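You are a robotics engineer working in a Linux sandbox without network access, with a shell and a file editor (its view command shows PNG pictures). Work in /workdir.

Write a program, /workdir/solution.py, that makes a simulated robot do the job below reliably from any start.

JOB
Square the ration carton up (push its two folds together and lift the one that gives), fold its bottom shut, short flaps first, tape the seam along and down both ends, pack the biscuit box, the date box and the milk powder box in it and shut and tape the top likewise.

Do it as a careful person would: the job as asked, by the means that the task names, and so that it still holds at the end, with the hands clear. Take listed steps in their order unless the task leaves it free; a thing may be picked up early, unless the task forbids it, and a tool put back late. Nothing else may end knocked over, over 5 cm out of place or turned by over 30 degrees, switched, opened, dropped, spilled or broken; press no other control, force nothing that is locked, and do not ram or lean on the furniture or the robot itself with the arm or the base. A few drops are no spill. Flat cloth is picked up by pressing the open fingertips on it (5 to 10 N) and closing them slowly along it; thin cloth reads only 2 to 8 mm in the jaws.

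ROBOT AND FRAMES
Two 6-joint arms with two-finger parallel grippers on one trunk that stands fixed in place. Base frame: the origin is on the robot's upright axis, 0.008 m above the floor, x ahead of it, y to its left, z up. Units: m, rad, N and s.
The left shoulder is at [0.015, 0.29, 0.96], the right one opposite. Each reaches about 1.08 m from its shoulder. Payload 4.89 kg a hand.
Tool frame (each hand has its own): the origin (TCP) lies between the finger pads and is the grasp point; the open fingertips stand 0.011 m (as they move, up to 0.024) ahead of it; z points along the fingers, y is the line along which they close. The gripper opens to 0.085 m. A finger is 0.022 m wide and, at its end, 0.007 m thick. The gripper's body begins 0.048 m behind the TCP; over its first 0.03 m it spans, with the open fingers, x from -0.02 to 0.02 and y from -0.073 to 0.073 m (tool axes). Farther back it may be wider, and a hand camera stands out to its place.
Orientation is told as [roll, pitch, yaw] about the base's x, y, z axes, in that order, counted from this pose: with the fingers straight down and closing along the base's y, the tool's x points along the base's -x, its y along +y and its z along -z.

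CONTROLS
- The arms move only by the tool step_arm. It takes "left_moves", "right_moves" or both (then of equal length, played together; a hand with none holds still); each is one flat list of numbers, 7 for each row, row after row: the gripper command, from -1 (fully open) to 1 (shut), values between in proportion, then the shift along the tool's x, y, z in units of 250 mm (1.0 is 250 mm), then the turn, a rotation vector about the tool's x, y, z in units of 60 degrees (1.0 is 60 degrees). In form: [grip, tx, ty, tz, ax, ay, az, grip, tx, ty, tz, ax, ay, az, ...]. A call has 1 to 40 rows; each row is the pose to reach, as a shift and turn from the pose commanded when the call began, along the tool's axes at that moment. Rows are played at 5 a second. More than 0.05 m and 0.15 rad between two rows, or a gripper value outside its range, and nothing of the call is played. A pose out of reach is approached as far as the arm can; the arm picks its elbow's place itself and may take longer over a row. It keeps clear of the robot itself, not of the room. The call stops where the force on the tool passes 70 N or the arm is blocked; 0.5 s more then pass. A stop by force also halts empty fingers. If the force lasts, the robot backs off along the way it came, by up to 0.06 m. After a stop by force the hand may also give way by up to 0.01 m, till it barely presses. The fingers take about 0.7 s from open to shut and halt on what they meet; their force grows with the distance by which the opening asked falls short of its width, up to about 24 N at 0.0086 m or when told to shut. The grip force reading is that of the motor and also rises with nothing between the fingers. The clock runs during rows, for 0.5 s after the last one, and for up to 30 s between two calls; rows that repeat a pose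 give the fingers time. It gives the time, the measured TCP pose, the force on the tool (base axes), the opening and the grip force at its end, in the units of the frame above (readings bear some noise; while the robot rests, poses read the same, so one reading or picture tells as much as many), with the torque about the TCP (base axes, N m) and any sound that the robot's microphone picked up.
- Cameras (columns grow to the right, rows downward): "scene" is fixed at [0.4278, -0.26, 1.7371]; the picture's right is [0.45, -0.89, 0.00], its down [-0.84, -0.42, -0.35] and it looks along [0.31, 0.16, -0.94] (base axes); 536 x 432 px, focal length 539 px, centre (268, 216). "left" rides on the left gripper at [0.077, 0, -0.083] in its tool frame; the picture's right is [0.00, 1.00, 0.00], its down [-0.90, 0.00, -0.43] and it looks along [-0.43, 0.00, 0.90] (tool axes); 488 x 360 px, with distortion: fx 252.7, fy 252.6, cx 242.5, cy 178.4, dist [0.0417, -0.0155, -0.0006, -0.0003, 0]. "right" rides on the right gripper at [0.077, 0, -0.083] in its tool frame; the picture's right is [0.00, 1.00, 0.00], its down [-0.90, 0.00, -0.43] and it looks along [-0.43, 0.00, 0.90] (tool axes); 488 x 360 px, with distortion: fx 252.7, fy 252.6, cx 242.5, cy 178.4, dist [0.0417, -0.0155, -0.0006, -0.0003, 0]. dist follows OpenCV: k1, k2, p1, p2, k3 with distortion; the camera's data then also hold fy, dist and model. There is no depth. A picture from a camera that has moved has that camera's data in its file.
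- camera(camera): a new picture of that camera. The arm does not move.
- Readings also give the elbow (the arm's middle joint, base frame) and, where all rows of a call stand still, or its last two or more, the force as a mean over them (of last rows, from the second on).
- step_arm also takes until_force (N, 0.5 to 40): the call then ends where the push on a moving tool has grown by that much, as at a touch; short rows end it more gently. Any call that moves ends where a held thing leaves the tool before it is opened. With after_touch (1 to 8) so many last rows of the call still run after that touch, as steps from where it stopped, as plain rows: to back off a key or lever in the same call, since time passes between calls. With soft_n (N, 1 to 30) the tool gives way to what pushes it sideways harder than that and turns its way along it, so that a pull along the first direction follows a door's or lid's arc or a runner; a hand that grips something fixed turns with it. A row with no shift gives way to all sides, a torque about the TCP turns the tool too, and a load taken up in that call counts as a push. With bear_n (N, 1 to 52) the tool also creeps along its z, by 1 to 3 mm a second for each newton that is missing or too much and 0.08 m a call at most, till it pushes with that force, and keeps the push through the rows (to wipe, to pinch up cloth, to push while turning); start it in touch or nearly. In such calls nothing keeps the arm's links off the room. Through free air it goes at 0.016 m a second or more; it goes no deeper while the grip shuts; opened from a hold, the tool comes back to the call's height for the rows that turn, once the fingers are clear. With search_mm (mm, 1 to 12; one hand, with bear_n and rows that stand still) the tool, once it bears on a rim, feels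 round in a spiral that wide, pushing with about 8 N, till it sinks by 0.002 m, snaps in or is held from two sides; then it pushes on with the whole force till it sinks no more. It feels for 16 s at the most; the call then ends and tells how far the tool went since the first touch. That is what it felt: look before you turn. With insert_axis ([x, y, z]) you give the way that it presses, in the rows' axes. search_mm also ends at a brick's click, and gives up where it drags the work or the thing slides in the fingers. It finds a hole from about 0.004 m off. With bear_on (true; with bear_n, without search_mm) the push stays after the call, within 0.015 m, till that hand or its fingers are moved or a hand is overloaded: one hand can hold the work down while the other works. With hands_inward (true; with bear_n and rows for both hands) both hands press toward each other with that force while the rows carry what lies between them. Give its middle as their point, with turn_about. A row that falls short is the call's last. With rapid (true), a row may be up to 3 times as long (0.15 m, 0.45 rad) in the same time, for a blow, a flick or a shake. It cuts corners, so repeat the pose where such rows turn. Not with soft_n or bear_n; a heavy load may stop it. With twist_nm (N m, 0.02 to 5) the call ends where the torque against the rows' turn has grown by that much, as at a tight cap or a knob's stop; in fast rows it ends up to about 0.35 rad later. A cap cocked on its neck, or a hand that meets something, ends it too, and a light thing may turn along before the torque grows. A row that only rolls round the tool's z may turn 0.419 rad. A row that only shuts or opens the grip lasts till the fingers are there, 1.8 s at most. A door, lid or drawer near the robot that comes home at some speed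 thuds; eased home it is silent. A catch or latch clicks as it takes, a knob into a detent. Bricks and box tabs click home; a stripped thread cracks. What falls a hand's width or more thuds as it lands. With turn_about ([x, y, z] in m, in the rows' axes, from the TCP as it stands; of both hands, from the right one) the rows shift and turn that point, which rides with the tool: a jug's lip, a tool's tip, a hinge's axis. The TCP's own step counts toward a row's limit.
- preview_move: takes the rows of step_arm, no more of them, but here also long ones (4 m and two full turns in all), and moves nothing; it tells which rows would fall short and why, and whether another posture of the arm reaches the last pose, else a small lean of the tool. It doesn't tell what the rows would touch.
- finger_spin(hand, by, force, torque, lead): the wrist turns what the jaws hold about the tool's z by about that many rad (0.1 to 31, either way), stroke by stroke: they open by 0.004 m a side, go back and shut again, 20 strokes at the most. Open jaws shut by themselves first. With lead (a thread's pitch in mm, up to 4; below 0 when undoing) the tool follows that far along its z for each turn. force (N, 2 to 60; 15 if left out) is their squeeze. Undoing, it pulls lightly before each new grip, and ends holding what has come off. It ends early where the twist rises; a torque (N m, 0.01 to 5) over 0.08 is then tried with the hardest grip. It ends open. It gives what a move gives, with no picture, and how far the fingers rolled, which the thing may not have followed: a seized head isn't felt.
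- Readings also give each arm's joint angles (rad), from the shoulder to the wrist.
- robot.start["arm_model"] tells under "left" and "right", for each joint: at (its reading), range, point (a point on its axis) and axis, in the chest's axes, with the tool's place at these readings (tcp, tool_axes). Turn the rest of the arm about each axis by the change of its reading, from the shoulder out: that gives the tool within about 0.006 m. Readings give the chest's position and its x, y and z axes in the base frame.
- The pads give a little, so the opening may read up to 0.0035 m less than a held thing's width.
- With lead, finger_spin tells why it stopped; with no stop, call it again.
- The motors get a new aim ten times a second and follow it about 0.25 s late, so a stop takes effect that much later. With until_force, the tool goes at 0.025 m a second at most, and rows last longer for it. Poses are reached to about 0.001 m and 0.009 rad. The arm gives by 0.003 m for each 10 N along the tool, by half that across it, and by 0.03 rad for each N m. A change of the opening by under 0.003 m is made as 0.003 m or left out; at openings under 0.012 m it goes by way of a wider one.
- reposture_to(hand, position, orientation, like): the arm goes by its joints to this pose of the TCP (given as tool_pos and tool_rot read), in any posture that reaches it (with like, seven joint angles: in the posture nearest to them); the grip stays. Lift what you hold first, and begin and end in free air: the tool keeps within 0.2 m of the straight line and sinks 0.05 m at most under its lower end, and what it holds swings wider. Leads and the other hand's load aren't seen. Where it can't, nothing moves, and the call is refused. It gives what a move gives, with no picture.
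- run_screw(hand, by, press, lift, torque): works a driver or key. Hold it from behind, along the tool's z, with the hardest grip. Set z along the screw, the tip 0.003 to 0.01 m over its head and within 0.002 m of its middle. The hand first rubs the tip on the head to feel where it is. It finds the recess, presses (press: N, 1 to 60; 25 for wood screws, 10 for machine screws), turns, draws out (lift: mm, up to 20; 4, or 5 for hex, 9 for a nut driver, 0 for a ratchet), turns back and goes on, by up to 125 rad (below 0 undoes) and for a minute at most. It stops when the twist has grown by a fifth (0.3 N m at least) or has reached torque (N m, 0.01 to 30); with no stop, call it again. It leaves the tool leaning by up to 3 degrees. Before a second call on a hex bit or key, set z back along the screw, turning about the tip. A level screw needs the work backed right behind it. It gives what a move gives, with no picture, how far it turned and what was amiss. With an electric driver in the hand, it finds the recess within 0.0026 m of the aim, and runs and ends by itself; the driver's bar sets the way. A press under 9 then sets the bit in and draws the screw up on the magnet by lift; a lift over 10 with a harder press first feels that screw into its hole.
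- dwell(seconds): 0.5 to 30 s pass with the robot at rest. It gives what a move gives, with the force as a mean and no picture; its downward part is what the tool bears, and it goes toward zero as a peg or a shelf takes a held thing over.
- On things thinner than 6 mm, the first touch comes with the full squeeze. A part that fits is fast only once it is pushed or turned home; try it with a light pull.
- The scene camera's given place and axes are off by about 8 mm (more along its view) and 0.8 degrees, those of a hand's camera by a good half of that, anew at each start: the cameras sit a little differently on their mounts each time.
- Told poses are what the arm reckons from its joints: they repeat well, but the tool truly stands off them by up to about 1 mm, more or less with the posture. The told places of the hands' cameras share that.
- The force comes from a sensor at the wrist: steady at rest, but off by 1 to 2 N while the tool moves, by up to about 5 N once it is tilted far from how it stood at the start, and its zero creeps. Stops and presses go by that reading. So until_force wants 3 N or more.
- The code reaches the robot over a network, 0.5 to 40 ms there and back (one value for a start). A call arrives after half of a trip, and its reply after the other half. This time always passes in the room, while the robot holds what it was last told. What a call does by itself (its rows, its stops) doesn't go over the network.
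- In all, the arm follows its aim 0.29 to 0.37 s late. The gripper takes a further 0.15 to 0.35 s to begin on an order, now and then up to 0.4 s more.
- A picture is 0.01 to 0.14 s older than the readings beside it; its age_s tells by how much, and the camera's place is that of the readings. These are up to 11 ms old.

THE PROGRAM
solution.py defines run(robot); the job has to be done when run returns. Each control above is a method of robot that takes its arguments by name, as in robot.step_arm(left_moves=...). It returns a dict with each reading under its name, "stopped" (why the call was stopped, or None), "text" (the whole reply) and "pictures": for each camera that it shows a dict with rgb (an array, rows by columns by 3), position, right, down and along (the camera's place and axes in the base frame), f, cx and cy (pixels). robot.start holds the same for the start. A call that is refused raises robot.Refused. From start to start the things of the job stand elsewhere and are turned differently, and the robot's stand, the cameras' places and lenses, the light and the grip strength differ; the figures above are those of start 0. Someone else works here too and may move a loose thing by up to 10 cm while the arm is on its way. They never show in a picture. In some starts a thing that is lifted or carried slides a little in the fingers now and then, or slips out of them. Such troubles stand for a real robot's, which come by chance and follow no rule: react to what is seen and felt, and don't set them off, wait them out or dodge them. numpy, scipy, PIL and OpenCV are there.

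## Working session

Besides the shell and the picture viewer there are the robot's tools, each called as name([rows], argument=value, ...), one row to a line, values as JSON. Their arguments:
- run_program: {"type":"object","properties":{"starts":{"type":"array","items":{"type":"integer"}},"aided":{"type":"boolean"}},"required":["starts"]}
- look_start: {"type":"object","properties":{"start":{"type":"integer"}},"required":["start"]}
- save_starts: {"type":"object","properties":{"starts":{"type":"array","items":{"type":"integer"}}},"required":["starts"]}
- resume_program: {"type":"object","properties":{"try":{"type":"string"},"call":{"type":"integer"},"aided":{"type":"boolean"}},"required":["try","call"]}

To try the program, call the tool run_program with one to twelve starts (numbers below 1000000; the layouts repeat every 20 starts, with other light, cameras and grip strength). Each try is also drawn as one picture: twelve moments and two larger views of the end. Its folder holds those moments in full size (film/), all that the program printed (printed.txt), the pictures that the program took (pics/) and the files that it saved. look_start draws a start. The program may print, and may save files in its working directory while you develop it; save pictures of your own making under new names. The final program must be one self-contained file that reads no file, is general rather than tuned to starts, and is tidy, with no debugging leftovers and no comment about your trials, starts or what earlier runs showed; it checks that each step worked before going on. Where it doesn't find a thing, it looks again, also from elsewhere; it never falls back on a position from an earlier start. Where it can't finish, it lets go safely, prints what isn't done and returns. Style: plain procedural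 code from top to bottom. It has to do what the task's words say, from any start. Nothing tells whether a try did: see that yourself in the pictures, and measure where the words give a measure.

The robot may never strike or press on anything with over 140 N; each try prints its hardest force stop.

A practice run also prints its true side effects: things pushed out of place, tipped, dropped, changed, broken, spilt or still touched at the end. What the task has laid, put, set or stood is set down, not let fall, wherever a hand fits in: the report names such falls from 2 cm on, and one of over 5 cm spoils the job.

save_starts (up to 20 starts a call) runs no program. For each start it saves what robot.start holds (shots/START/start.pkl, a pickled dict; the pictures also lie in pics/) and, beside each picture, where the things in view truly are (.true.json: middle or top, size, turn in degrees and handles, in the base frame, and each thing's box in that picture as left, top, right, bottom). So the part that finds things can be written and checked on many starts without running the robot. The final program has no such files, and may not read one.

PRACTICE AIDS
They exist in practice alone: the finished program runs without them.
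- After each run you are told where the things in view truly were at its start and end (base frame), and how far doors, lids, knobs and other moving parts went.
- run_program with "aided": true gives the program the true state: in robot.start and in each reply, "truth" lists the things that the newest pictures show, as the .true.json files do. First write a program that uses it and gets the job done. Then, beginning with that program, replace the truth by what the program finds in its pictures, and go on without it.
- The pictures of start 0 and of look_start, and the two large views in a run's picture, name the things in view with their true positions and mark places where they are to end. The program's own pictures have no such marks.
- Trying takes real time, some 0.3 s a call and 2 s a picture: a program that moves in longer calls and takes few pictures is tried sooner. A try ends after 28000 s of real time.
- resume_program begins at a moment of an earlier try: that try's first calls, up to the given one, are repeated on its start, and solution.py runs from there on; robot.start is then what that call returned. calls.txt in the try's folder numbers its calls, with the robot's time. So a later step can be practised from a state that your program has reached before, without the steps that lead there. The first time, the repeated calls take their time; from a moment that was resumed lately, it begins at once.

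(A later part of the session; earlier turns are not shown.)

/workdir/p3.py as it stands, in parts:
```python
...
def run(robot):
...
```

run_program(starts=[86,87,88,89,90,91,92,93,94,95,96,97])

```text
start 86: the program ran to its end; ended at 1608 s after 718 calls; force stops 0; side effects: none; picture: runs/081_start86/film.png
truly, at the start (base frame, m): ration carton middle [0.678, -0.129, 0.751], turned -39.0 degrees; biscuit box middle [0.425, 0.061, 0.767], turned -43.0 degrees; ration carton inside top [0.65, -0.164, 0.837], turned -39.0 degrees; date box middle [0.554, 0.058, 0.765], turned -105.0 degrees; milk powder box middle [0.636, 0.209, 0.769], turned -16.0 degrees; ration carton back bottom flap middle [0.751, -0.309, 0.76], turned to 0.0 degrees (shut 90.0, open 0.0); ration carton front bottom flap middle [0.619, -0.202, 0.751], turned to 0.0 degrees (shut 90.0, open 0.0); ration carton back wall middle [0.81, -0.236, 0.76], turned to 178.0 degrees (shut 90.0, open 0.0); ration carton left bottom flap middle [0.594, -0.177, 0.757], turned to 0.0 degrees (shut 90.0, open 0.0); ration carton left wall middle [0.651, -0.107, 0.757], turned to 2.0 degrees (shut 90.0, open 0.0); red tape gun middle [0.902, -0.424, 0.778], turned 54.0 degrees; ration carton back top flap middle [0.869, -0.163, 0.76], turned to 0.0 degrees (shut 90.0, open 0.0); ration carton front top flap middle [0.738, -0.056, 0.751], turned to 0.0 degrees (shut 90.0, open 0.0); ration carton left top flap middle [0.708, -0.037, 0.757], turned to 0.0 degrees (shut 90.0, open 0.0)
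truly, at the end (base frame, m): ration carton middle [0.497, -0.07, 0.801], turned 160.0 degrees; biscuit box middle [0.596, -0.025, 0.774], turned -107.0 degrees; ration carton inside top [0.527, 0.011, 0.757], turned 160.0 degrees; date box middle [0.448, 0.031, 0.772], turned 66.0 degrees; milk powder box middle [0.522, 0.004, 0.772], turned -111.0 degrees
truly, parts that move: ration carton back bottom flap turns from 90 (shut) to 0 (open) degrees: 0 at the start, 0 to 90.3 on the way, 90 at the end; ration carton front bottom flap turns from 90 (shut) to 0 (open) degrees: 0 at the start, 0 to 90.3 on the way, 90 at the end; ration carton back wall turns from 90 (shut) to 0 (open) degrees: 178 at the start, 46.6 to 178 on the way, 90.9 at the end; ration carton left bottom flap turns from 90 (shut) to 0 (open) degrees: 0 at the start, -0.1 to 92.9 on the way, 89.7 at the end; ration carton left wall turns from 90 (shut) to 0 (open) degrees: 2 at the start, 2 to 133.4 on the way, 89.1 at the end; ration carton back top flap turns from 90 (shut) to 0 (open) degrees: 0 at the start, 0 to 90.3 on the way, 90.2 at the end; ration carton front top flap turns from 90 (shut) to 0 (open) degrees: 0 at the start, -0.9 to 90.3 on the way, 90.2 at the end; ration carton left top flap turns from 90 (shut) to 0 (open) degrees: 0 at the start, 0 to 92.3 on the way, 90 at the end
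The carton is packed and taped.

start 87: the program ran to its end; ended at 1604 s after 739 calls; force stops 0; side effects: none; picture: runs/081_start87/film.png
truly, at the start (base frame, m): ration carton middle [0.471, -0.069, 0.736], turned -83.0 degrees; biscuit box middle [0.526, 0.202, 0.752], turned -42.0 degrees; ration carton inside top [0.427, -0.074, 0.822], turned -83.0 degrees; date box middle [0.803, 0.128, 0.75], turned -159.0 degrees; milk powder box middle [0.684, 0.091, 0.754], turned -87.0 degrees; ration carton back top flap middle [0.585, -0.226, 0.745], turned to 0.0 degrees (shut 90.0, open 0.0); ration carton back wall middle [0.492, -0.237, 0.745], turned to 178.0 degrees (shut 90.0, open 0.0); leaflet middle [0.814, -0.226, 0.866], turned -112.0 degrees; ration carton back bottom flap middle [0.399, -0.249, 0.745], turned to 0.0 degrees (shut 90.0, open 0.0); red tape gun middle [0.487, -0.475, 0.763], turned -8.0 degrees; ration carton front top flap middle [0.564, -0.057, 0.736], turned to 0.0 degrees (shut 90.0, open 0.0); ration carton left top flap middle [0.556, -0.023, 0.742], turned to 0.0 degrees (shut 90.0, open 0.0); ration carton left wall middle [0.466, -0.034, 0.742], turned to 2.0 degrees (shut 90.0, open 0.0); ration carton front bottom flap middle [0.378, -0.081, 0.736], turned to 0.0 degrees (shut 90.0, open 0.0); ration carton left bottom flap middle [0.377, -0.045, 0.742], turned to 0.0 degrees (shut 90.0, open 0.0)
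truly, at the end (base frame, m): ration carton middle [0.493, -0.062, 0.786], turned 161.0 degrees; biscuit box middle [0.592, -0.012, 0.759], turned -103.0 degrees; ration carton inside top [0.522, 0.02, 0.742], turned 161.0 degrees; date box middle [0.443, 0.041, 0.757], turned 63.0 degrees; milk powder box middle [0.517, 0.013, 0.757], turned -109.0 degrees
truly, parts that move: ration carton back top flap turns from 90 (shut) to 0 (open) degrees: 0 at the start, -0.1 to 90.3 on the way, 90.2 at the end; ration carton back wall turns from 90 (shut) to 0 (open) degrees: 178 at the start, 46.2 to 178 on the way, 90.3 at the end; ration carton back bottom flap turns from 90 (shut) to 0 (open) degrees: 0 at the start, 0 to 90.3 on the way, 90 at the end; ration carton front top flap turns from 90 (shut) to 0 (open) degrees: 0 at the start, -0.9 to 90.3 on the way, 90.1 at the end; ration carton left top flap turns from 90 (shut) to 0 (open) degrees: 0 at the start, 0 to 91.6 on the way, 89.9 at the end; ration carton left wall turns from 90 (shut) to 0 (open) degrees: 2 at the start, 2 to 133.8 on the way, 89.7 at the end; ration carton front bottom flap turns from 90 (shut) to 0 (open) degrees: 0 at the start, -0.2 to 90.3 on the way, 90 at the end; ration carton left bottom flap turns from 90 (shut) to 0 (open) degrees: 0 at the start, -0.2 to 91.6 on the way, 89.7 at the end
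Trying again, since the date box slipped out of the fingers
The carton is packed and taped.

start 88: the program ran to its end; ended at 1555 s after 708 calls; force stops 0; side effects: none; picture: runs/081_start88/film.png
truly, at the start (base frame, m): ration carton middle [0.582, -0.187, 0.735], turned -78.0 degrees; biscuit box middle [0.5, 0.028, 0.752], turned -14.0 degrees; ration carton inside top [0.539, -0.196, 0.822], turned -78.0 degrees; date box middle [0.443, 0.165, 0.75], turned -122.0 degrees; milk powder box middle [0.61, 0.197, 0.754], turned -108.0 degrees; ration carton back wall middle [0.616, -0.353, 0.745], turned to 178.0 degrees (shut 90.0, open 0.0); ration carton back bottom flap middle [0.524, -0.372, 0.745], turned to 0.0 degrees (shut 90.0, open 0.0); ration carton back top flap middle [0.708, -0.334, 0.745], turned to 0.0 degrees (shut 90.0, open 0.0); leaflet middle [0.865, -0.297, 0.866], turned -86.0 degrees; ration carton front bottom flap middle [0.49, -0.206, 0.735], turned to 0.0 degrees (shut 90.0, open 0.0); ration carton left wall middle [0.575, -0.152, 0.742], turned to 2.0 degrees (shut 90.0, open 0.0); ration carton left bottom flap middle [0.487, -0.17, 0.742], turned to 0.0 degrees (shut 90.0, open 0.0); ration carton front top flap middle [0.674, -0.168, 0.735], turned to 0.0 degrees (shut 90.0, open 0.0); ration carton left top flap middle [0.663, -0.134, 0.742], turned to 0.0 degrees (shut 90.0, open 0.0); red tape gun middle [0.722, -0.601, 0.763], turned 6.0 degrees
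truly, at the end (base frame, m): ration carton middle [0.497, -0.058, 0.786], turned 160.0 degrees; biscuit box middle [0.598, -0.012, 0.759], turned -105.0 degrees; ration carton inside top [0.527, 0.023, 0.742], turned 160.0 degrees; date box middle [0.45, 0.043, 0.757], turned 64.0 degrees; milk powder box middle [0.522, 0.013, 0.757], turned 71.0 degrees
truly, parts that move: ration carton back wall turns from 90 (shut) to 0 (open) degrees: 178 at the start, 48 to 178 on the way, 89.6 at the end; ration carton back bottom flap turns from 90 (shut) to 0 (open) degrees: 0 at the start, 0 to 90.3 on the way, 90 at the end; ration carton back top flap turns from 90 (shut) to 0 (open) degrees: 0 at the start, 0 to 90.3 on the way, 90.3 at the end; ration carton front bottom flap turns from 90 (shut) to 0 (open) degrees: 0 at the start, -0.2 to 90.3 on the way, 90 at the end; ration carton left wall turns from 90 (shut) to 0 (open) degrees: 2 at the start, 2 to 132 on the way, 90.4 at the end; ration carton left bottom flap turns from 90 (shut) to 0 (open) degrees: 0 at the start, -0.3 to 92.5 on the way, 89.7 at the end; ration carton front top flap turns from 90 (shut) to 0 (open) degrees: 0 at the start, -2.3 to 90.3 on the way, 90.1 at the end; ration carton left top flap turns from 90 (shut) to 0 (open) degrees: 0 at the start, 0 to 92.1 on the way, 90 at the end
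The carton is packed and taped.

start 89: the program ran to its end; ended at 1641 s after 716 calls; force stops 0; side effects: none; picture: runs/081_start89/film.png
truly, at the start (base frame, m): ration carton middle [0.619, -0.134, 0.746], turned -102.0 degrees; biscuit box middle [0.488, 0.112, 0.762], turned 99.0 degrees; ration carton inside top [0.575, -0.124, 0.833], turned -102.0 degrees; date box middle [0.608, 0.091, 0.76], turned 45.0 degrees; milk powder box middle [0.774, 0.101, 0.764], turned 170.0 degrees; ration carton back wall middle [0.582, -0.3, 0.756], turned to 178.0 degrees (shut 90.0, open 0.0); ration carton back bottom flap middle [0.491, -0.28, 0.756], turned to 0.0 degrees (shut 90.0, open 0.0); ration carton back top flap middle [0.674, -0.32, 0.756], turned to 0.0 degrees (shut 90.0, open 0.0); ration carton left wall middle [0.626, -0.1, 0.753], turned to 2.0 degrees (shut 90.0, open 0.0); ration carton front bottom flap middle [0.527, -0.114, 0.746], turned to 0.0 degrees (shut 90.0, open 0.0); ration carton front top flap middle [0.71, -0.154, 0.746], turned to 0.0 degrees (shut 90.0, open 0.0); ration carton left bottom flap middle [0.538, -0.08, 0.753], turned to 0.0 degrees (shut 90.0, open 0.0); ration carton left top flap middle [0.714, -0.119, 0.753], turned to 0.0 degrees (shut 90.0, open 0.0)
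truly, at the end (base frame, m): ration carton middle [0.538, -0.049, 0.796], turned 160.0 degrees; biscuit box middle [0.636, 0.007, 0.769], turned 85.0 degrees; ration carton inside top [0.567, 0.033, 0.752], turned 160.0 degrees; date box middle [0.487, 0.055, 0.767], turned 62.0 degrees; milk powder box middle [0.562, 0.025, 0.768], turned 70.0 degrees
truly, parts that move: ration carton back wall turns from 90 (shut) to 0 (open) degrees: 178 at the start, 47.9 to 178 on the way, 91.3 at the end; ration carton back bottom flap turns from 90 (shut) to 0 (open) degrees: 0 at the start, 0 to 90.3 on the way, 90 at the end; ration carton back top flap turns from 90 (shut) to 0 (open) degrees: 0 at the start, 0 to 90.3 on the way, 90.2 at the end; ration carton left wall turns from 90 (shut) to 0 (open) degrees: 2 at the start, 2 to 132.1 on the way, 88.7 at the end; ration carton front bottom flap turns from 90 (shut) to 0 (open) degrees: 0 at the start, -0.3 to 90.3 on the way, 90 at the end; ration carton front top flap turns from 90 (shut) to 0 (open) degrees: 0 at the start, -1.4 to 90.3 on the way, 90.1 at the end; ration carton left bottom flap turns from 90 (shut) to 0 (open) degrees: 0 at the start, -0.4 to 92.9 on the way, 89.7 at the end; ration carton left top flap turns from 90 (shut) to 0 (open) degrees: 0 at the start, 0 to 91.8 on the way, 90 at the end
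Trying again, since the date box seems to have been moved
The carton is packed and taped.

start 90: the program ran to its end; ended at 1498 s after 675 calls; force stops 0; side effects: none; picture: runs/081_start90/film.png
truly, at the start (base frame, m): ration carton middle [0.547, -0.201, 0.746], turned -77.0 degrees; biscuit box middle [0.662, 0.039, 0.762], turned 70.0 degrees; ration carton inside top [0.504, -0.211, 0.833], turned -77.0 degrees; date box middle [0.682, 0.218, 0.76], turned 1.0 degrees; milk powder box middle [0.469, 0.075, 0.764], turned 15.0 degrees; ration carton back top flap middle [0.677, -0.346, 0.756], turned to 0.0 degrees (shut 90.0, open 0.0); ration carton back wall middle [0.585, -0.366, 0.756], turned to 178.0 degrees (shut 90.0, open 0.0); ration carton back bottom flap middle [0.494, -0.387, 0.756], turned to 0.0 degrees (shut 90.0, open 0.0); ration carton front top flap middle [0.639, -0.18, 0.746], turned to 0.0 degrees (shut 90.0, open 0.0); ration carton left top flap middle [0.627, -0.147, 0.753], turned to 0.0 degrees (shut 90.0, open 0.0); ration carton left wall middle [0.54, -0.167, 0.753], turned to 2.0 degrees (shut 90.0, open 0.0); ration carton front bottom flap middle [0.456, -0.222, 0.746], turned to 0.0 degrees (shut 90.0, open 0.0); ration carton left bottom flap middle [0.452, -0.187, 0.753], turned to 0.0 degrees (shut 90.0, open 0.0); red tape gun middle [0.762, -0.578, 0.773], turned 39.0 degrees; leaflet middle [0.93, -0.122, 0.877], turned -87.0 degrees
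truly, at the end (base frame, m): ration carton middle [0.516, -0.05, 0.797], turned 162.0 degrees; biscuit box middle [0.614, -0.001, 0.769], turned -104.0 degrees; ration carton inside top [0.543, 0.032, 0.752], turned 162.0 degrees; date box middle [0.464, 0.049, 0.767], turned -113.0 degrees; milk powder box middle [0.538, 0.024, 0.768], turned -108.0 degrees
truly, parts that move: ration carton back top flap turns from 90 (shut) to 0 (open) degrees: 0 at the start, 0 to 90.3 on the way, 90.3 at the end; ration carton back wall turns from 90 (shut) to 0 (open) degrees: 178 at the start, 46.5 to 178 on the way, 90.5 at the end; ration carton back bottom flap turns from 90 (shut) to 0 (open) degrees: 0 at the start, 0 to 90.3 on the way, 90 at the end; ration carton front top flap turns from 90 (shut) to 0 (open) degrees: 0 at the start, -1.2 to 90.3 on the way, 90.1 at the end; ration carton left top flap turns from 90 (shut) to 0 (open) degrees: 0 at the start, 0 to 92.9 on the way, 90 at the end; ration carton left wall turns from 90 (shut) to 0 (open) degrees: 2 at the start, 2 to 133.5 on the way, 89.5 at the end; ration carton front bottom flap turns from 90 (shut) to 0 (open) degrees: 0 at the start, -0.5 to 90.3 on the way, 90 at the end; ration carton left bottom flap turns from 90 (shut) to 0 (open) degrees: 0 at the start, -0.1 to 92.6 on the way, 89.7 at the end
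The carton is packed and taped.

start 91: the program ran to its end; ended at 1654 s after 712 calls; force stops 0; side effects: none; picture: runs/081_start91/film.png
truly, at the start (base frame, m): ration carton middle [0.752, -0.181, 0.742], turned -118.0 degrees; biscuit box middle [0.819, 0.042, 0.758], turned -12.0 degrees; ration carton inside top [0.713, -0.16, 0.828], turned -118.0 degrees; date box middle [0.824, 0.218, 0.756], turned 150.0 degrees; milk powder box middle [0.936, -0.039, 0.76], turned 27.0 degrees; ration carton back wall middle [0.671, -0.331, 0.751], turned to 178.0 degrees (shut 90.0, open 0.0); ration carton back top flap middle [0.754, -0.375, 0.751], turned to 0.0 degrees (shut 90.0, open 0.0); red tape gun middle [0.532, -0.514, 0.769], turned -35.0 degrees; ration carton back bottom flap middle [0.589, -0.286, 0.751], turned to 0.0 degrees (shut 90.0, open 0.0); leaflet middle [0.948, -0.451, 0.873], turned -124.0 degrees; ration carton front top flap middle [0.835, -0.226, 0.742], turned to 0.0 degrees (shut 90.0, open 0.0); ration carton left wall middle [0.769, -0.15, 0.749], turned to 2.0 degrees (shut 90.0, open 0.0); ration carton front bottom flap middle [0.67, -0.136, 0.742], turned to 0.0 degrees (shut 90.0, open 0.0); ration carton left top flap middle [0.848, -0.193, 0.749], turned to 0.0 degrees (shut 90.0, open 0.0); ration carton left bottom flap middle [0.69, -0.107, 0.749], turned to 0.0 degrees (shut 90.0, open 0.0)
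truly, at the end (base frame, m): ration carton middle [0.66, -0.195, 0.792], turned 170.0 degrees; biscuit box middle [0.754, -0.126, 0.765], turned -91.0 degrees; ration carton inside top [0.674, -0.109, 0.748], turned 170.0 degrees; date box middle [0.599, -0.1, 0.763], turned 70.0 degrees; milk powder box middle [0.676, -0.115, 0.763], turned -98.0 degrees
truly, parts that move: ration carton back wall turns from 90 (shut) to 0 (open) degrees: 178 at the start, 48.3 to 178 on the way, 89.2 at the end; ration carton back top flap turns from 90 (shut) to 0 (open) degrees: 0 at the start, 0 to 90.3 on the way, 90.2 at the end; ration carton back bottom flap turns from 90 (shut) to 0 (open) degrees: 0 at the start, 0 to 90.3 on the way, 90 at the end; ration carton front top flap turns from 90 (shut) to 0 (open) degrees: 0 at the start, -0.4 to 90.3 on the way, 90.1 at the end; ration carton left wall turns from 90 (shut) to 0 (open) degrees: 2 at the start, 2 to 131.7 on the way, 90.8 at the end; ration carton front bottom flap turns from 90 (shut) to 0 (open) degrees: 0 at the start, 0 to 90.3 on the way, 90 at the end; ration carton left top flap turns from 90 (shut) to 0 (open) degrees: 0 at the start, 0 to 91.9 on the way, 90 at the end; ration carton left bottom flap turns from 90 (shut) to 0 (open) degrees: 0 at the start, -0.1 to 92.6 on the way, 89.7 at the end
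The carton is packed and taped.

start 92: the program ran to its end; ended at 1482 s after 688 calls; force stops 0; side effects: none; picture: runs/081_start92/film.png
truly, at the start (base frame, m): ration carton middle [0.534, -0.144, 0.751], turned -76.0 degrees; biscuit box middle [0.344, 0.083, 0.767], turned -77.0 degrees; ration carton inside top [0.491, -0.154, 0.838], turned -76.0 degrees; date box middle [0.46, 0.134, 0.765], turned 62.0 degrees; milk powder box middle [0.627, 0.077, 0.769], turned -85.0 degrees; ration carton back wall middle [0.574, -0.309, 0.761], turned to 178.0 degrees (shut 90.0, open 0.0); ration carton back bottom flap middle [0.483, -0.331, 0.761], turned to 0.0 degrees (shut 90.0, open 0.0); ration carton right wall middle [0.582, -0.343, 0.754], turned to 2.0 degrees (shut 90.0, open 0.0); ration carton back top flap middle [0.665, -0.287, 0.761], turned to 0.0 degrees (shut 90.0, open 0.0); ration carton right bottom flap middle [0.495, -0.364, 0.754], turned to -0.0 degrees (shut 90.0, open 0.0); ration carton right top flap middle [0.67, -0.322, 0.754], turned to -0.0 degrees (shut 90.0, open 0.0); ration carton front bottom flap middle [0.443, -0.166, 0.751], turned to 0.0 degrees (shut 90.0, open 0.0); ration carton left wall middle [0.526, -0.11, 0.758], turned to 2.0 degrees (shut 90.0, open 0.0); ration carton front top flap middle [0.625, -0.122, 0.751], turned to 0.0 degrees (shut 90.0, open 0.0); ration carton left bottom flap middle [0.438, -0.131, 0.758], turned to 0.0 degrees (shut 90.0, open 0.0); ration carton left top flap middle [0.613, -0.088, 0.758], turned to 0.0 degrees (shut 90.0, open 0.0)
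truly, at the end (base frame, m): ration carton middle [0.484, -0.033, 0.802], turned 150.0 degrees; biscuit box middle [0.595, -0.006, 0.775], turned -114.0 degrees; ration carton inside top [0.528, 0.042, 0.757], turned 150.0 degrees; date box middle [0.46, 0.074, 0.773], turned -129.0 degrees; milk powder box middle [0.526, 0.033, 0.773], turned -119.0 degrees
truly, parts that move: ration carton back wall turns from 90 (shut) to 0 (open) degrees: 178 at the start, 49.7 to 178 on the way, 89 at the end; ration carton back bottom flap turns from 90 (shut) to 0 (open) degrees: 0 at the start, 0 to 90.3 on the way, 90 at the end; ration carton right wall turns from 90 (shut) to 0 (open) degrees: 2 at the start, 2 to 130.3 on the way, 91 at the end; ration carton back top flap turns from 90 (shut) to 0 (open) degrees: 0 at the start, 0 to 90.3 on the way, 90.2 at the end; ration carton right bottom flap turns from 90 (shut) to 0 (open) degrees: -0 at the start, -0 to 92.8 on the way, 89.7 at the end; ration carton right top flap turns from 90 (shut) to 0 (open) degrees: -0 at the start, -0 to 91.9 on the way, 90 at the end; ration carton front bottom flap turns from 90 (shut) to 0 (open) degrees: 0 at the start, 0 to 90.3 on the way, 90 at the end; ration carton left wall turns from 90 (shut) to 0 (open) degrees: 2 at the start, 2 to 130.3 on the way, 91 at the end
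Trying again, since the date box seems to have been moved
The carton is packed and taped.

start 93: the program ran to its end; ended at 1810 s after 885 calls; force stops 0; side effects: ration dates on the floor; ration dates was dropped, not set down; picture: runs/081_start93/film.png
truly, at the start (base frame, m): ration carton middle [0.42, -0.162, 0.749], turned -102.0 degrees; biscuit box middle [0.428, 0.172, 0.765], turned -135.0 degrees; ration carton inside top [0.376, -0.152, 0.835], turned -102.0 degrees; date box middle [0.458, 0.03, 0.763], turned 146.0 degrees; milk powder box middle [0.609, 0.2, 0.767], turned 28.0 degrees; leaflet middle [0.72, -0.188, 0.88], turned -85.0 degrees; ration carton back top flap middle [0.476, -0.348, 0.758], turned to 0.0 degrees (shut 90.0, open 0.0); ration carton left top flap middle [0.515, -0.146, 0.756], turned to 0.0 degrees (shut 90.0, open 0.0); ration carton left wall middle [0.427, -0.127, 0.756], turned to 2.0 degrees (shut 90.0, open 0.0); ration carton front top flap middle [0.512, -0.182, 0.749], turned to 0.0 degrees (shut 90.0, open 0.0); ration carton back wall middle [0.384, -0.328, 0.758], turned to 178.0 degrees (shut 90.0, open 0.0); ration carton left bottom flap middle [0.34, -0.109, 0.756], turned to 0.0 degrees (shut 90.0, open 0.0); red tape gun middle [0.41, -0.661, 0.776], turned 21.0 degrees; ration carton front bottom flap middle [0.328, -0.142, 0.749], turned to 0.0 degrees (shut 90.0, open 0.0)
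truly, at the end (base frame, m): ration carton middle [0.395, -0.081, 0.799], turned 140.0 degrees; biscuit box middle [0.476, -0.047, 0.772], turned 51.0 degrees; ration carton inside top [0.451, -0.014, 0.755], turned 140.0 degrees; milk powder box middle [0.585, 0.273, 0.767], turned 14.0 degrees; red tape gun middle [0.411, -0.661, 0.776], turned 23.0 degrees
truly, parts that move: ration carton back top flap turns from 90 (shut) to 0 (open) degrees: 0 at the start, 0 to 2.2 on the way, 0.9 at the end; ration carton left top flap turns from 90 (shut) to 0 (open) degrees: 0 at the start, -0.5 to 0 on the way, -0.5 at the end; ration carton left wall turns from 90 (shut) to 0 (open) degrees: 2 at the start, 2 to 126.9 on the way, 90.1 at the end; ration carton front top flap turns from 90 (shut) to 0 (open) degrees: 0 at the start, -0.9 to 1.4 on the way, -0.4 at the end; ration carton back wall turns from 90 (shut) to 0 (open) degrees: 178 at the start, 47.6 to 178 on the way, 89.9 at the end; ration carton left bottom flap turns from 90 (shut) to 0 (open) degrees: 0 at the start, 0 to 93.1 on the way, 89.8 at the end; ration carton front bottom flap turns from 90 (shut) to 0 (open) degrees: 0 at the start, -0.6 to 90.3 on the way, 90.1 at the end; ration carton back bottom flap turns from 90 (shut) to 0 (open) degrees: 0 at the start, 0 to 90.3 on the way, 90.1 at the end
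Trying again, since the fingers did not come down on the bare table
Trying again, since the fingers met something on their way
Trying again, since the fingers met something on their way
Trying again, since the date box is nowhere to be seen
Trying again, since the date box is nowhere to be seen
Trying again, since the date box is nowhere to be seen
Trying again, since the date box is nowhere to be seen
Trying again, since the date box is nowhere to be seen
Trying again, since the date box is nowhere to be seen
Trying again, since the date box is nowhere to be seen
Trying again, since the date box is nowhere to be seen
Trying again, since the date box is nowhere to be seen
Trying again, since the date box is nowhere to be seen
Trying again, since the date box is nowhere to be seen
Stopped, since the date box is nowhere to be seen. Not done: packing the date box, packing the milk powder box, shutting and taping the top, putting the tape gun back.

start 94: the program ran to its end; ended at 1729 s after 765 calls; force stops 0; side effects: none; picture: runs/081_start94/film.png
truly, at the start (base frame, m): ration carton middle [0.514, -0.212, 0.751], turned -95.0 degrees; biscuit box middle [0.333, -0.128, 0.767], turned -91.0 degrees; ration carton inside top [0.469, -0.208, 0.838], turned -95.0 degrees; date box middle [0.556, 0.065, 0.765], turned 98.0 degrees; milk powder box middle [0.646, 0.112, 0.769], turned -75.0 degrees; ration carton back top flap middle [0.591, -0.39, 0.761], turned to 0.0 degrees (shut 90.0, open 0.0); red tape gun middle [0.518, -0.589, 0.778], turned 7.0 degrees; ration carton back wall middle [0.498, -0.382, 0.761], turned to 178.0 degrees (shut 90.0, open 0.0); leaflet middle [0.838, -0.322, 0.882], turned -98.0 degrees; ration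 carton back bottom flap middle [0.405, -0.373, 0.761], turned to 0.0 degrees (shut 90.0, open 0.0); ration carton left wall middle [0.517, -0.177, 0.758], turned to 2.0 degrees (shut 90.0, open 0.0); ration carton left top flap middle [0.606, -0.186, 0.758], turned to 0.0 degrees (shut 90.0, open 0.0); ration carton front top flap middle [0.607, -0.221, 0.751], turned to 0.0 degrees (shut 90.0, open 0.0); ration carton left bottom flap middle [0.427, -0.169, 0.758], turned to 0.0 degrees (shut 90.0, open 0.0); ration carton front bottom flap middle [0.42, -0.204, 0.751], turned to 0.0 degrees (shut 90.0, open 0.0)
truly, at the end (base frame, m): ration carton middle [0.499, -0.067, 0.802], turned 160.0 degrees; biscuit box middle [0.601, -0.018, 0.775], turned -103.0 degrees; ration carton inside top [0.529, 0.015, 0.757], turned 160.0 degrees; date box middle [0.452, 0.035, 0.773], turned 64.0 degrees; milk powder box middle [0.526, 0.006, 0.773], turned 71.0 degrees; red tape gun middle [0.519, -0.59, 0.778], turned 8.0 degrees
truly, parts that move: ration carton back top flap turns from 90 (shut) to 0 (open) degrees: 0 at the start, 0 to 90.3 on the way, 90.2 at the end; ration carton back wall turns from 90 (shut) to 0 (open) degrees: 178 at the start, 47.5 to 178 on the way, 91 at the end; ration carton back bottom flap turns from 90 (shut) to 0 (open) degrees: 0 at the start, 0 to 90.3 on the way, 90 at the end; ration carton left wall turns from 90 (shut) to 0 (open) degrees: 2 at the start, 2 to 132.5 on the way, 89 at the end; ration carton left top flap turns from 90 (shut) to 0 (open) degrees: 0 at the start, 0 to 92.6 on the way, 90 at the end; ration carton front top flap turns from 90 (shut) to 0 (open) degrees: 0 at the start, -1.4 to 90.3 on the way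, 90.1 at the end; ration carton left bottom flap turns from 90 (shut) to 0 (open) degrees: 0 at the start, -0.2 to 92.3 on the way, 89.7 at the end; ration carton front bottom flap turns from 90 (shut) to 0 (open) degrees: 0 at the start, 0 to 90.3 on the way, 90 at the end
Trying again, since the date box slipped out of the fingers
Trying again, since the milk powder box slipped out of the fingers
Trying again, since the tape gun has shifted in the fingers
Trying again, since the tape gun slipped out of the fingers
The carton is packed and taped.

start 95: the program ran to its end; ended at 1548 s after 676 calls; force stops 0; side effects: none; picture: runs/081_start95/film.png
truly, at the start (base frame, m): ration carton middle [0.506, -0.181, 0.749], turned -88.0 degrees; biscuit box middle [0.526, 0.068, 0.765], turned 23.0 degrees; ration carton inside top [0.461, -0.183, 0.835], turned -88.0 degrees; date box middle [0.464, 0.219, 0.763], turned -50.0 degrees; milk powder box middle [0.666, 0.104, 0.767], turned 178.0 degrees; red tape gun middle [0.684, -0.51, 0.776], turned 16.0 degrees; ration carton back top flap middle [0.605, -0.347, 0.758], turned to 0.0 degrees (shut 90.0, open 0.0); ration carton back wall middle [0.512, -0.351, 0.758], turned to 178.0 degrees (shut 90.0, open 0.0); ration carton back bottom flap middle [0.418, -0.354, 0.758], turned to 0.0 degrees (shut 90.0, open 0.0); ration carton front top flap middle [0.599, -0.178, 0.749], turned to 0.0 degrees (shut 90.0, open 0.0); leaflet middle [0.82, -0.159, 0.88], turned -76.0 degrees; ration carton left top flap middle [0.594, -0.143, 0.756], turned to 0.0 degrees (shut 90.0, open 0.0); ration carton left wall middle [0.504, -0.146, 0.756], turned to 2.0 degrees (shut 90.0, open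 0.0); ration carton front bottom flap middle [0.412, -0.184, 0.749], turned to 0.0 degrees (shut 90.0, open 0.0); ration carton left bottom flap middle [0.414, -0.149, 0.756], turned to 0.0 degrees (shut 90.0, open 0.0)
truly, at the end (base frame, m): ration carton middle [0.452, -0.066, 0.799], turned 147.0 degrees; biscuit box middle [0.562, -0.04, 0.772], turned -117.0 degrees; ration carton inside top [0.499, 0.007, 0.755], turned 147.0 degrees; date box middle [0.428, 0.044, 0.77], turned -128.0 degrees; milk powder box middle [0.493, 0.0, 0.77], turned 57.0 degrees
truly, parts that move: ration carton back top flap turns from 90 (shut) to 0 (open) degrees: 0 at the start, 0 to 90.3 on the way, 90.2 at the end; ration carton back wall turns from 90 (shut) to 0 (open) degrees: 178 at the start, 47.6 to 178 on the way, 90.3 at the end; ration carton back bottom flap turns from 90 (shut) to 0 (open) degrees: 0 at the start, 0 to 90.3 on the way, 90 at the end; ration carton front top flap turns from 90 (shut) to 0 (open) degrees: 0 at the start, -1.4 to 90.3 on the way, 90.2 at the end; ration carton left top flap turns from 90 (shut) to 0 (open) degrees: 0 at the start, 0 to 92.3 on the way, 90 at the end; ration carton left wall turns from 90 (shut) to 0 (open) degrees: 2 at the start, 2 to 132.4 on the way, 89.7 at the end; ration carton front bottom flap turns from 90 (shut) to 0 (open) degrees: 0 at the start, 0 to 90.3 on the way, 90 at the end; ration carton left bottom flap turns from 90 (shut) to 0 (open) degrees: 0 at the start, 0 to 93.2 on the way, 89.7 at the end
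The carton is packed and taped.

start 96: the program ran to its end; ended at 1522 s after 711 calls; force stops 0; side effects: none; picture: runs/081_start96/film.png
truly, at the start (base frame, m): ration carton middle [0.419, -0.167, 0.745], turned -85.0 degrees; biscuit box middle [0.298, 0.154, 0.761], turned -78.0 degrees; ration carton inside top [0.375, -0.171, 0.831], turned -85.0 degrees; date box middle [0.413, 0.021, 0.759], turned 152.0 degrees; milk powder box middle [0.532, 0.141, 0.763], turned -12.0 degrees; red tape gun middle [0.49, -0.603, 0.772], turned 15.0 degrees; ration carton back top flap middle [0.529, -0.327, 0.754], turned to 0.0 degrees (shut 90.0, open 0.0); ration carton left top flap middle [0.505, -0.124, 0.752], turned to 0.0 degrees (shut 90.0, open 0.0); ration carton back wall middle [0.435, -0.336, 0.754], turned to 178.0 degrees (shut 90.0, open 0.0); leaflet middle [0.819, -0.214, 0.876], turned -85.0 degrees; ration carton front top flap middle [0.512, -0.158, 0.745], turned to 0.0 degrees (shut 90.0, open 0.0); ration carton left wall middle [0.416, -0.132, 0.752], turned to 2.0 degrees (shut 90.0, open 0.0); ration carton back bottom flap middle [0.342, -0.345, 0.754], turned to 0.0 degrees (shut 90.0, open 0.0); ration carton left bottom flap middle [0.326, -0.141, 0.752], turned to 0.0 degrees (shut 90.0, open 0.0)
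truly, at the end (base frame, m): ration carton middle [0.463, -0.098, 0.795], turned 140.0 degrees; biscuit box middle [0.575, -0.084, 0.768], turned -121.0 degrees; ration carton inside top [0.519, -0.032, 0.751], turned 140.0 degrees; date box middle [0.453, 0.016, 0.766], turned 44.0 degrees; milk powder box middle [0.512, -0.039, 0.766], turned -130.0 degrees; red tape gun middle [0.49, -0.603, 0.772], turned 16.0 degrees
truly, parts that move: ration carton back top flap turns from 90 (shut) to 0 (open) degrees: 0 at the start, 0 to 90.3 on the way, 90.2 at the end; ration carton left top flap turns from 90 (shut) to 0 (open) degrees: 0 at the start, 0 to 91.8 on the way, 90 at the end; ration carton back wall turns from 90 (shut) to 0 (open) degrees: 178 at the start, 47.7 to 178 on the way, 91.3 at the end; ration carton front top flap turns from 90 (shut) to 0 (open) degrees: 0 at the start, -1.8 to 90.3 on the way, 90.2 at the end; ration carton left wall turns from 90 (shut) to 0 (open) degrees: 2 at the start, 2 to 132.3 on the way, 88.7 at the end; ration carton back bottom flap turns from 90 (shut) to 0 (open) degrees: 0 at the start, 0 to 90.3 on the way, 90 at the end; ration carton left bottom flap turns from 90 (shut) to 0 (open) degrees: 0 at the start, 0 to 92.8 on the way, 89.7 at the end; ration carton front bottom flap turns from 90 (shut) to 0 (open) degrees: 0 at the start, 0 to 90.3 on the way, 90 at the end
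The carton is packed and taped.

start 97: the program ran to its end; ended at 1694 s after 750 calls; force stops 0; side effects: none; picture: runs/081_start97/film.png
truly, at the start (base frame, m): ration carton middle [0.458, -0.173, 0.733], turned -100.0 degrees; biscuit box middle [0.374, 0.062, 0.749], turned -117.0 degrees; ration carton inside top [0.414, -0.165, 0.82], turned -100.0 degrees; date box middle [0.492, 0.021, 0.747], turned 146.0 degrees; milk powder box middle [0.568, 0.163, 0.751], turned -175.0 degrees; ration carton back top flap middle [0.521, -0.357, 0.743], turned to 0.0 degrees (shut 90.0, open 0.0); ration carton back wall middle [0.428, -0.34, 0.743], turned to 178.0 degrees (shut 90.0, open 0.0); ration carton back bottom flap middle [0.336, -0.324, 0.743], turned to 0.0 degrees (shut 90.0, open 0.0); ration carton front top flap middle [0.55, -0.189, 0.733], turned to 0.0 degrees (shut 90.0, open 0.0); ration carton left top flap middle [0.552, -0.154, 0.74], turned to 0.0 degrees (shut 90.0, open 0.0); ration carton left wall middle [0.464, -0.138, 0.74], turned to 2.0 degrees (shut 90.0, open 0.0); ration carton front bottom flap middle [0.365, -0.157, 0.733], turned to 0.0 degrees (shut 90.0, open 0.0); ration carton left bottom flap middle [0.375, -0.123, 0.74], turned to 0.0 degrees (shut 90.0, open 0.0); leaflet middle [0.775, -0.236, 0.864], turned -113.0 degrees; red tape gun middle [0.469, -0.664, 0.76], turned 19.0 degrees
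truly, at the end (base frame, m): ration carton middle [0.5, -0.073, 0.784], turned 162.0 degrees; biscuit box middle [0.597, -0.018, 0.756], turned 82.0 degrees; ration carton inside top [0.527, 0.01, 0.739], turned 162.0 degrees; date box middle [0.446, 0.026, 0.754], turned 67.0 degrees; milk powder box middle [0.521, 0.002, 0.755], turned 73.0 degrees
truly, parts that move: ration carton back top flap turns from 90 (shut) to 0 (open) degrees: 0 at the start, 0 to 90.3 on the way, 90.3 at the end; ration carton back wall turns from 90 (shut) to 0 (open) degrees: 178 at the start, 48.8 to 178 on the way, 91.6 at the end; ration carton back bottom flap turns from 90 (shut) to 0 (open) degrees: 0 at the start, 0 to 90.3 on the way, 90 at the end; ration carton front top flap turns from 90 (shut) to 0 (open) degrees: 0 at the start, -2.2 to 90.3 on the way, 90.2 at the end; ration carton left top flap turns from 90 (shut) to 0 (open) degrees: 0 at the start, 0 to 92.4 on the way, 90 at the end; ration carton left wall turns from 90 (shut) to 0 (open) degrees: 2 at the start, 2 to 131.2 on the way, 88.4 at the end; ration carton front bottom flap turns from 90 (shut) to 0 (open) degrees: 0 at the start, -0.8 to 90.3 on the way, 90 at the end; ration carton left bottom flap turns from 90 (shut) to 0 (open) degrees: 0 at the start, -0.3 to 92.7 on the way, 89.7 at the end
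Trying again, since the tape gun slipped out of the fingers
Trying again, since the tape gun slipped out of the fingers
Trying again, since the tape gun slipped out of the fingers
The carton is packed and taped.
```

```bash
cd /workdir && for i in 1 2 3; do cp p$i.py p$i.bak4; done; ls runs/081_start93/pics/*.png | sed 's/.*\///; s/.png//; s/_scene/s/; s/_left/l/; s/_right/r/' | head -110 | tr '\n' ' '; echo; grep -n camera runs/081_start93/calls.txt | head -100 | awk '{split($1,a,":"); printf "%s@%d ", a[2], $2}'
```

```text
000l 000r 000s 002s 003l 004r 006s 007r 010r 021s 022l 023r 025s 026r 028s 029l 031s 032l 034s 035l 038s 039l 044r 048s 049l 050r 052s 053r 055s 056l 058s 059l 061s 062l 064s 065l 069r 078s 079l 080r 082s 083r 085s 086l 088s 089l 091s 095r 099l 102l 104l 107l 109s 111r 114r 116r 119r 121s 123s 124l 125r 127s 128r 130s 131l 133s 134l 136r 140r 142r 145r 147s 149l 151l 164l 166l 179r 195r 197s 200r 214r 216s 219r 233r 235s 238r 251r 253s 257r 273r 276r 278s 299r 301r 305s 326r 328r 331s 334r 351r 354s 357r 371r 408r 410r 414r 418r 442r 471r 493r 
2@2 3@2 4@3 6@5 7@6 9@14 17@37 18@37 19@37 21@40 22@41 24@43 25@44 27@46 28@46 30@48 31@49 34@53 35@54 39@64 42@72 43@72 44@72 46@74 47@75 49@78 50@78 52@80 53@81 55@83 56@83 58@86 59@87 62@96 69@121 70@121 71@121 73@123 74@124 76@127 77@127 79@129 80@130 82@132 85@139 88@152 90@161 92@168 94@176 96@182 98@187 100@192 102@200 104@207 106@214 108@215 109@215 110@215 112@218 113@218 115@221 116@222 118@224 119@224 121@231 124@241 126@245 128@261 130@266 132@272 134@277 145@296 147@301 159@328 173@354 175@360 178@369 190@401 192@408 195@416 208@437 210@444 213@452 225@480 227@487 231@496 246@538 248@545 250@551 269@637 271@645 274@652 293@744 295@752 298@759 301@766 317@819 320@827 323@835 337@870 
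```

View /workdir/runs/081_start93/film.png

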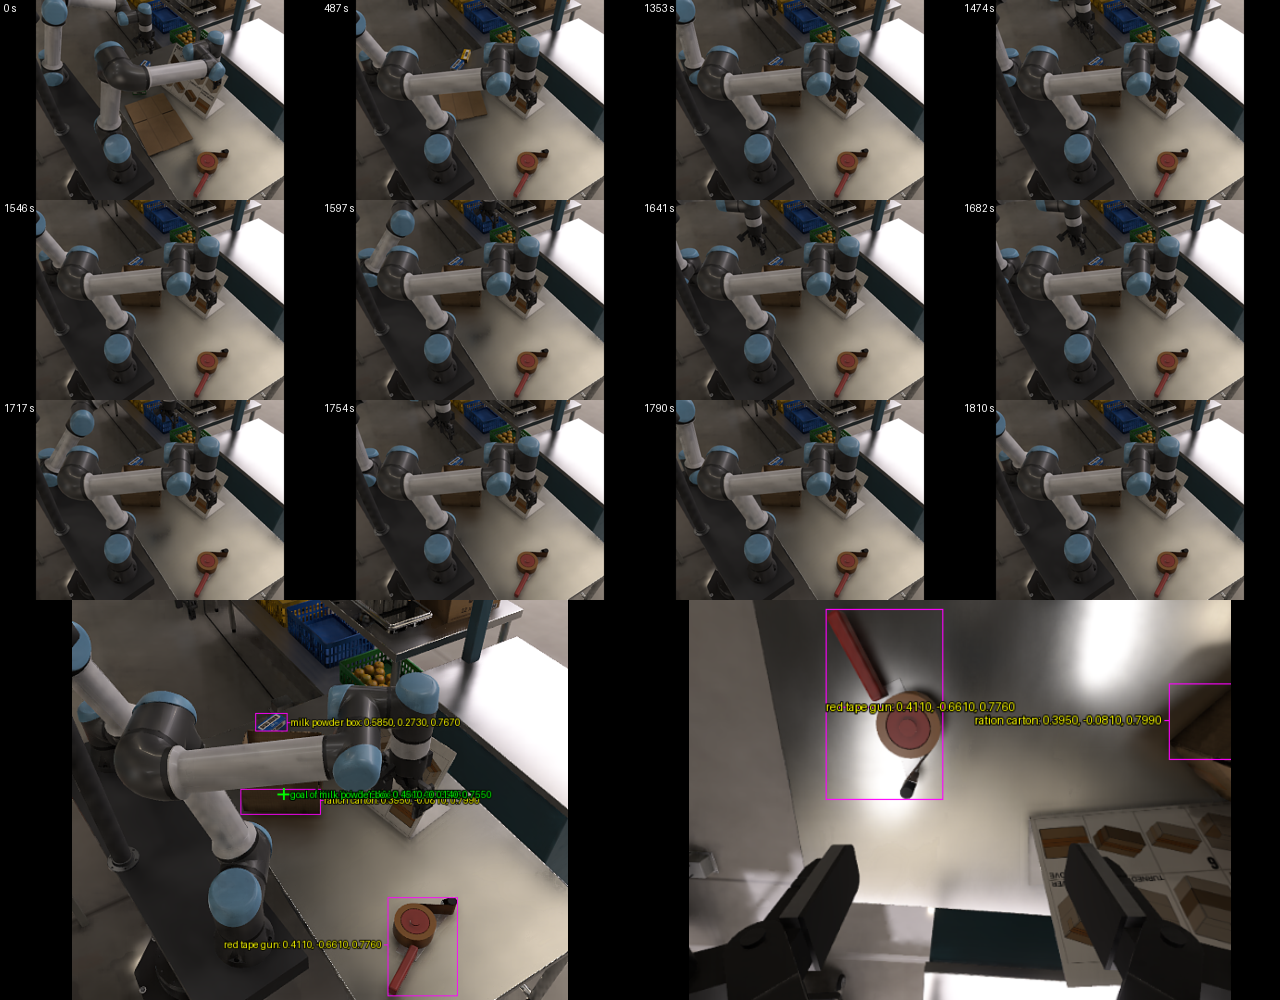

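```bash
cd /workdir && cat > pp.py <<'EOF'
# pp.py run.start scale cols n... : the program's own pictures by number
import sys, glob
from PIL import Image, ImageDraw
r, s = sys.argv[1].split('.'); k, cols = float(sys.argv[2]), int(sys.argv[3]); w, h = int(488 * k), int(360 * k); N = sys.argv[4:]
M = Image.new('RGB', (w * cols, h * ((len(N) + cols - 1) // cols)))
for i, n in enumerate(N):
    f = glob.glob('/workdir/runs/%03d_start%s/pics/%03d_*.png' % (int(r), s, int(n)))[0]
    im = Image.open(f).convert('RGB').point(lambda v: 255 * (v / 255) ** 0.7).resize((w, h)); ImageDraw.Draw(im).text((3, 3), f.split('/')[-1][:-4], fill='red'); M.paste(im, (w * (i % cols), h * (i // cols)))
M.save('/workdir/v/a.png')
EOF
python3 pp.py 81.93 0.62 5 10 44 69 95 99 136 149 151 164 166 179 195 200 214 219 233 238 251 257 273 276 299 301 326 328
```

```text
(no output)
```

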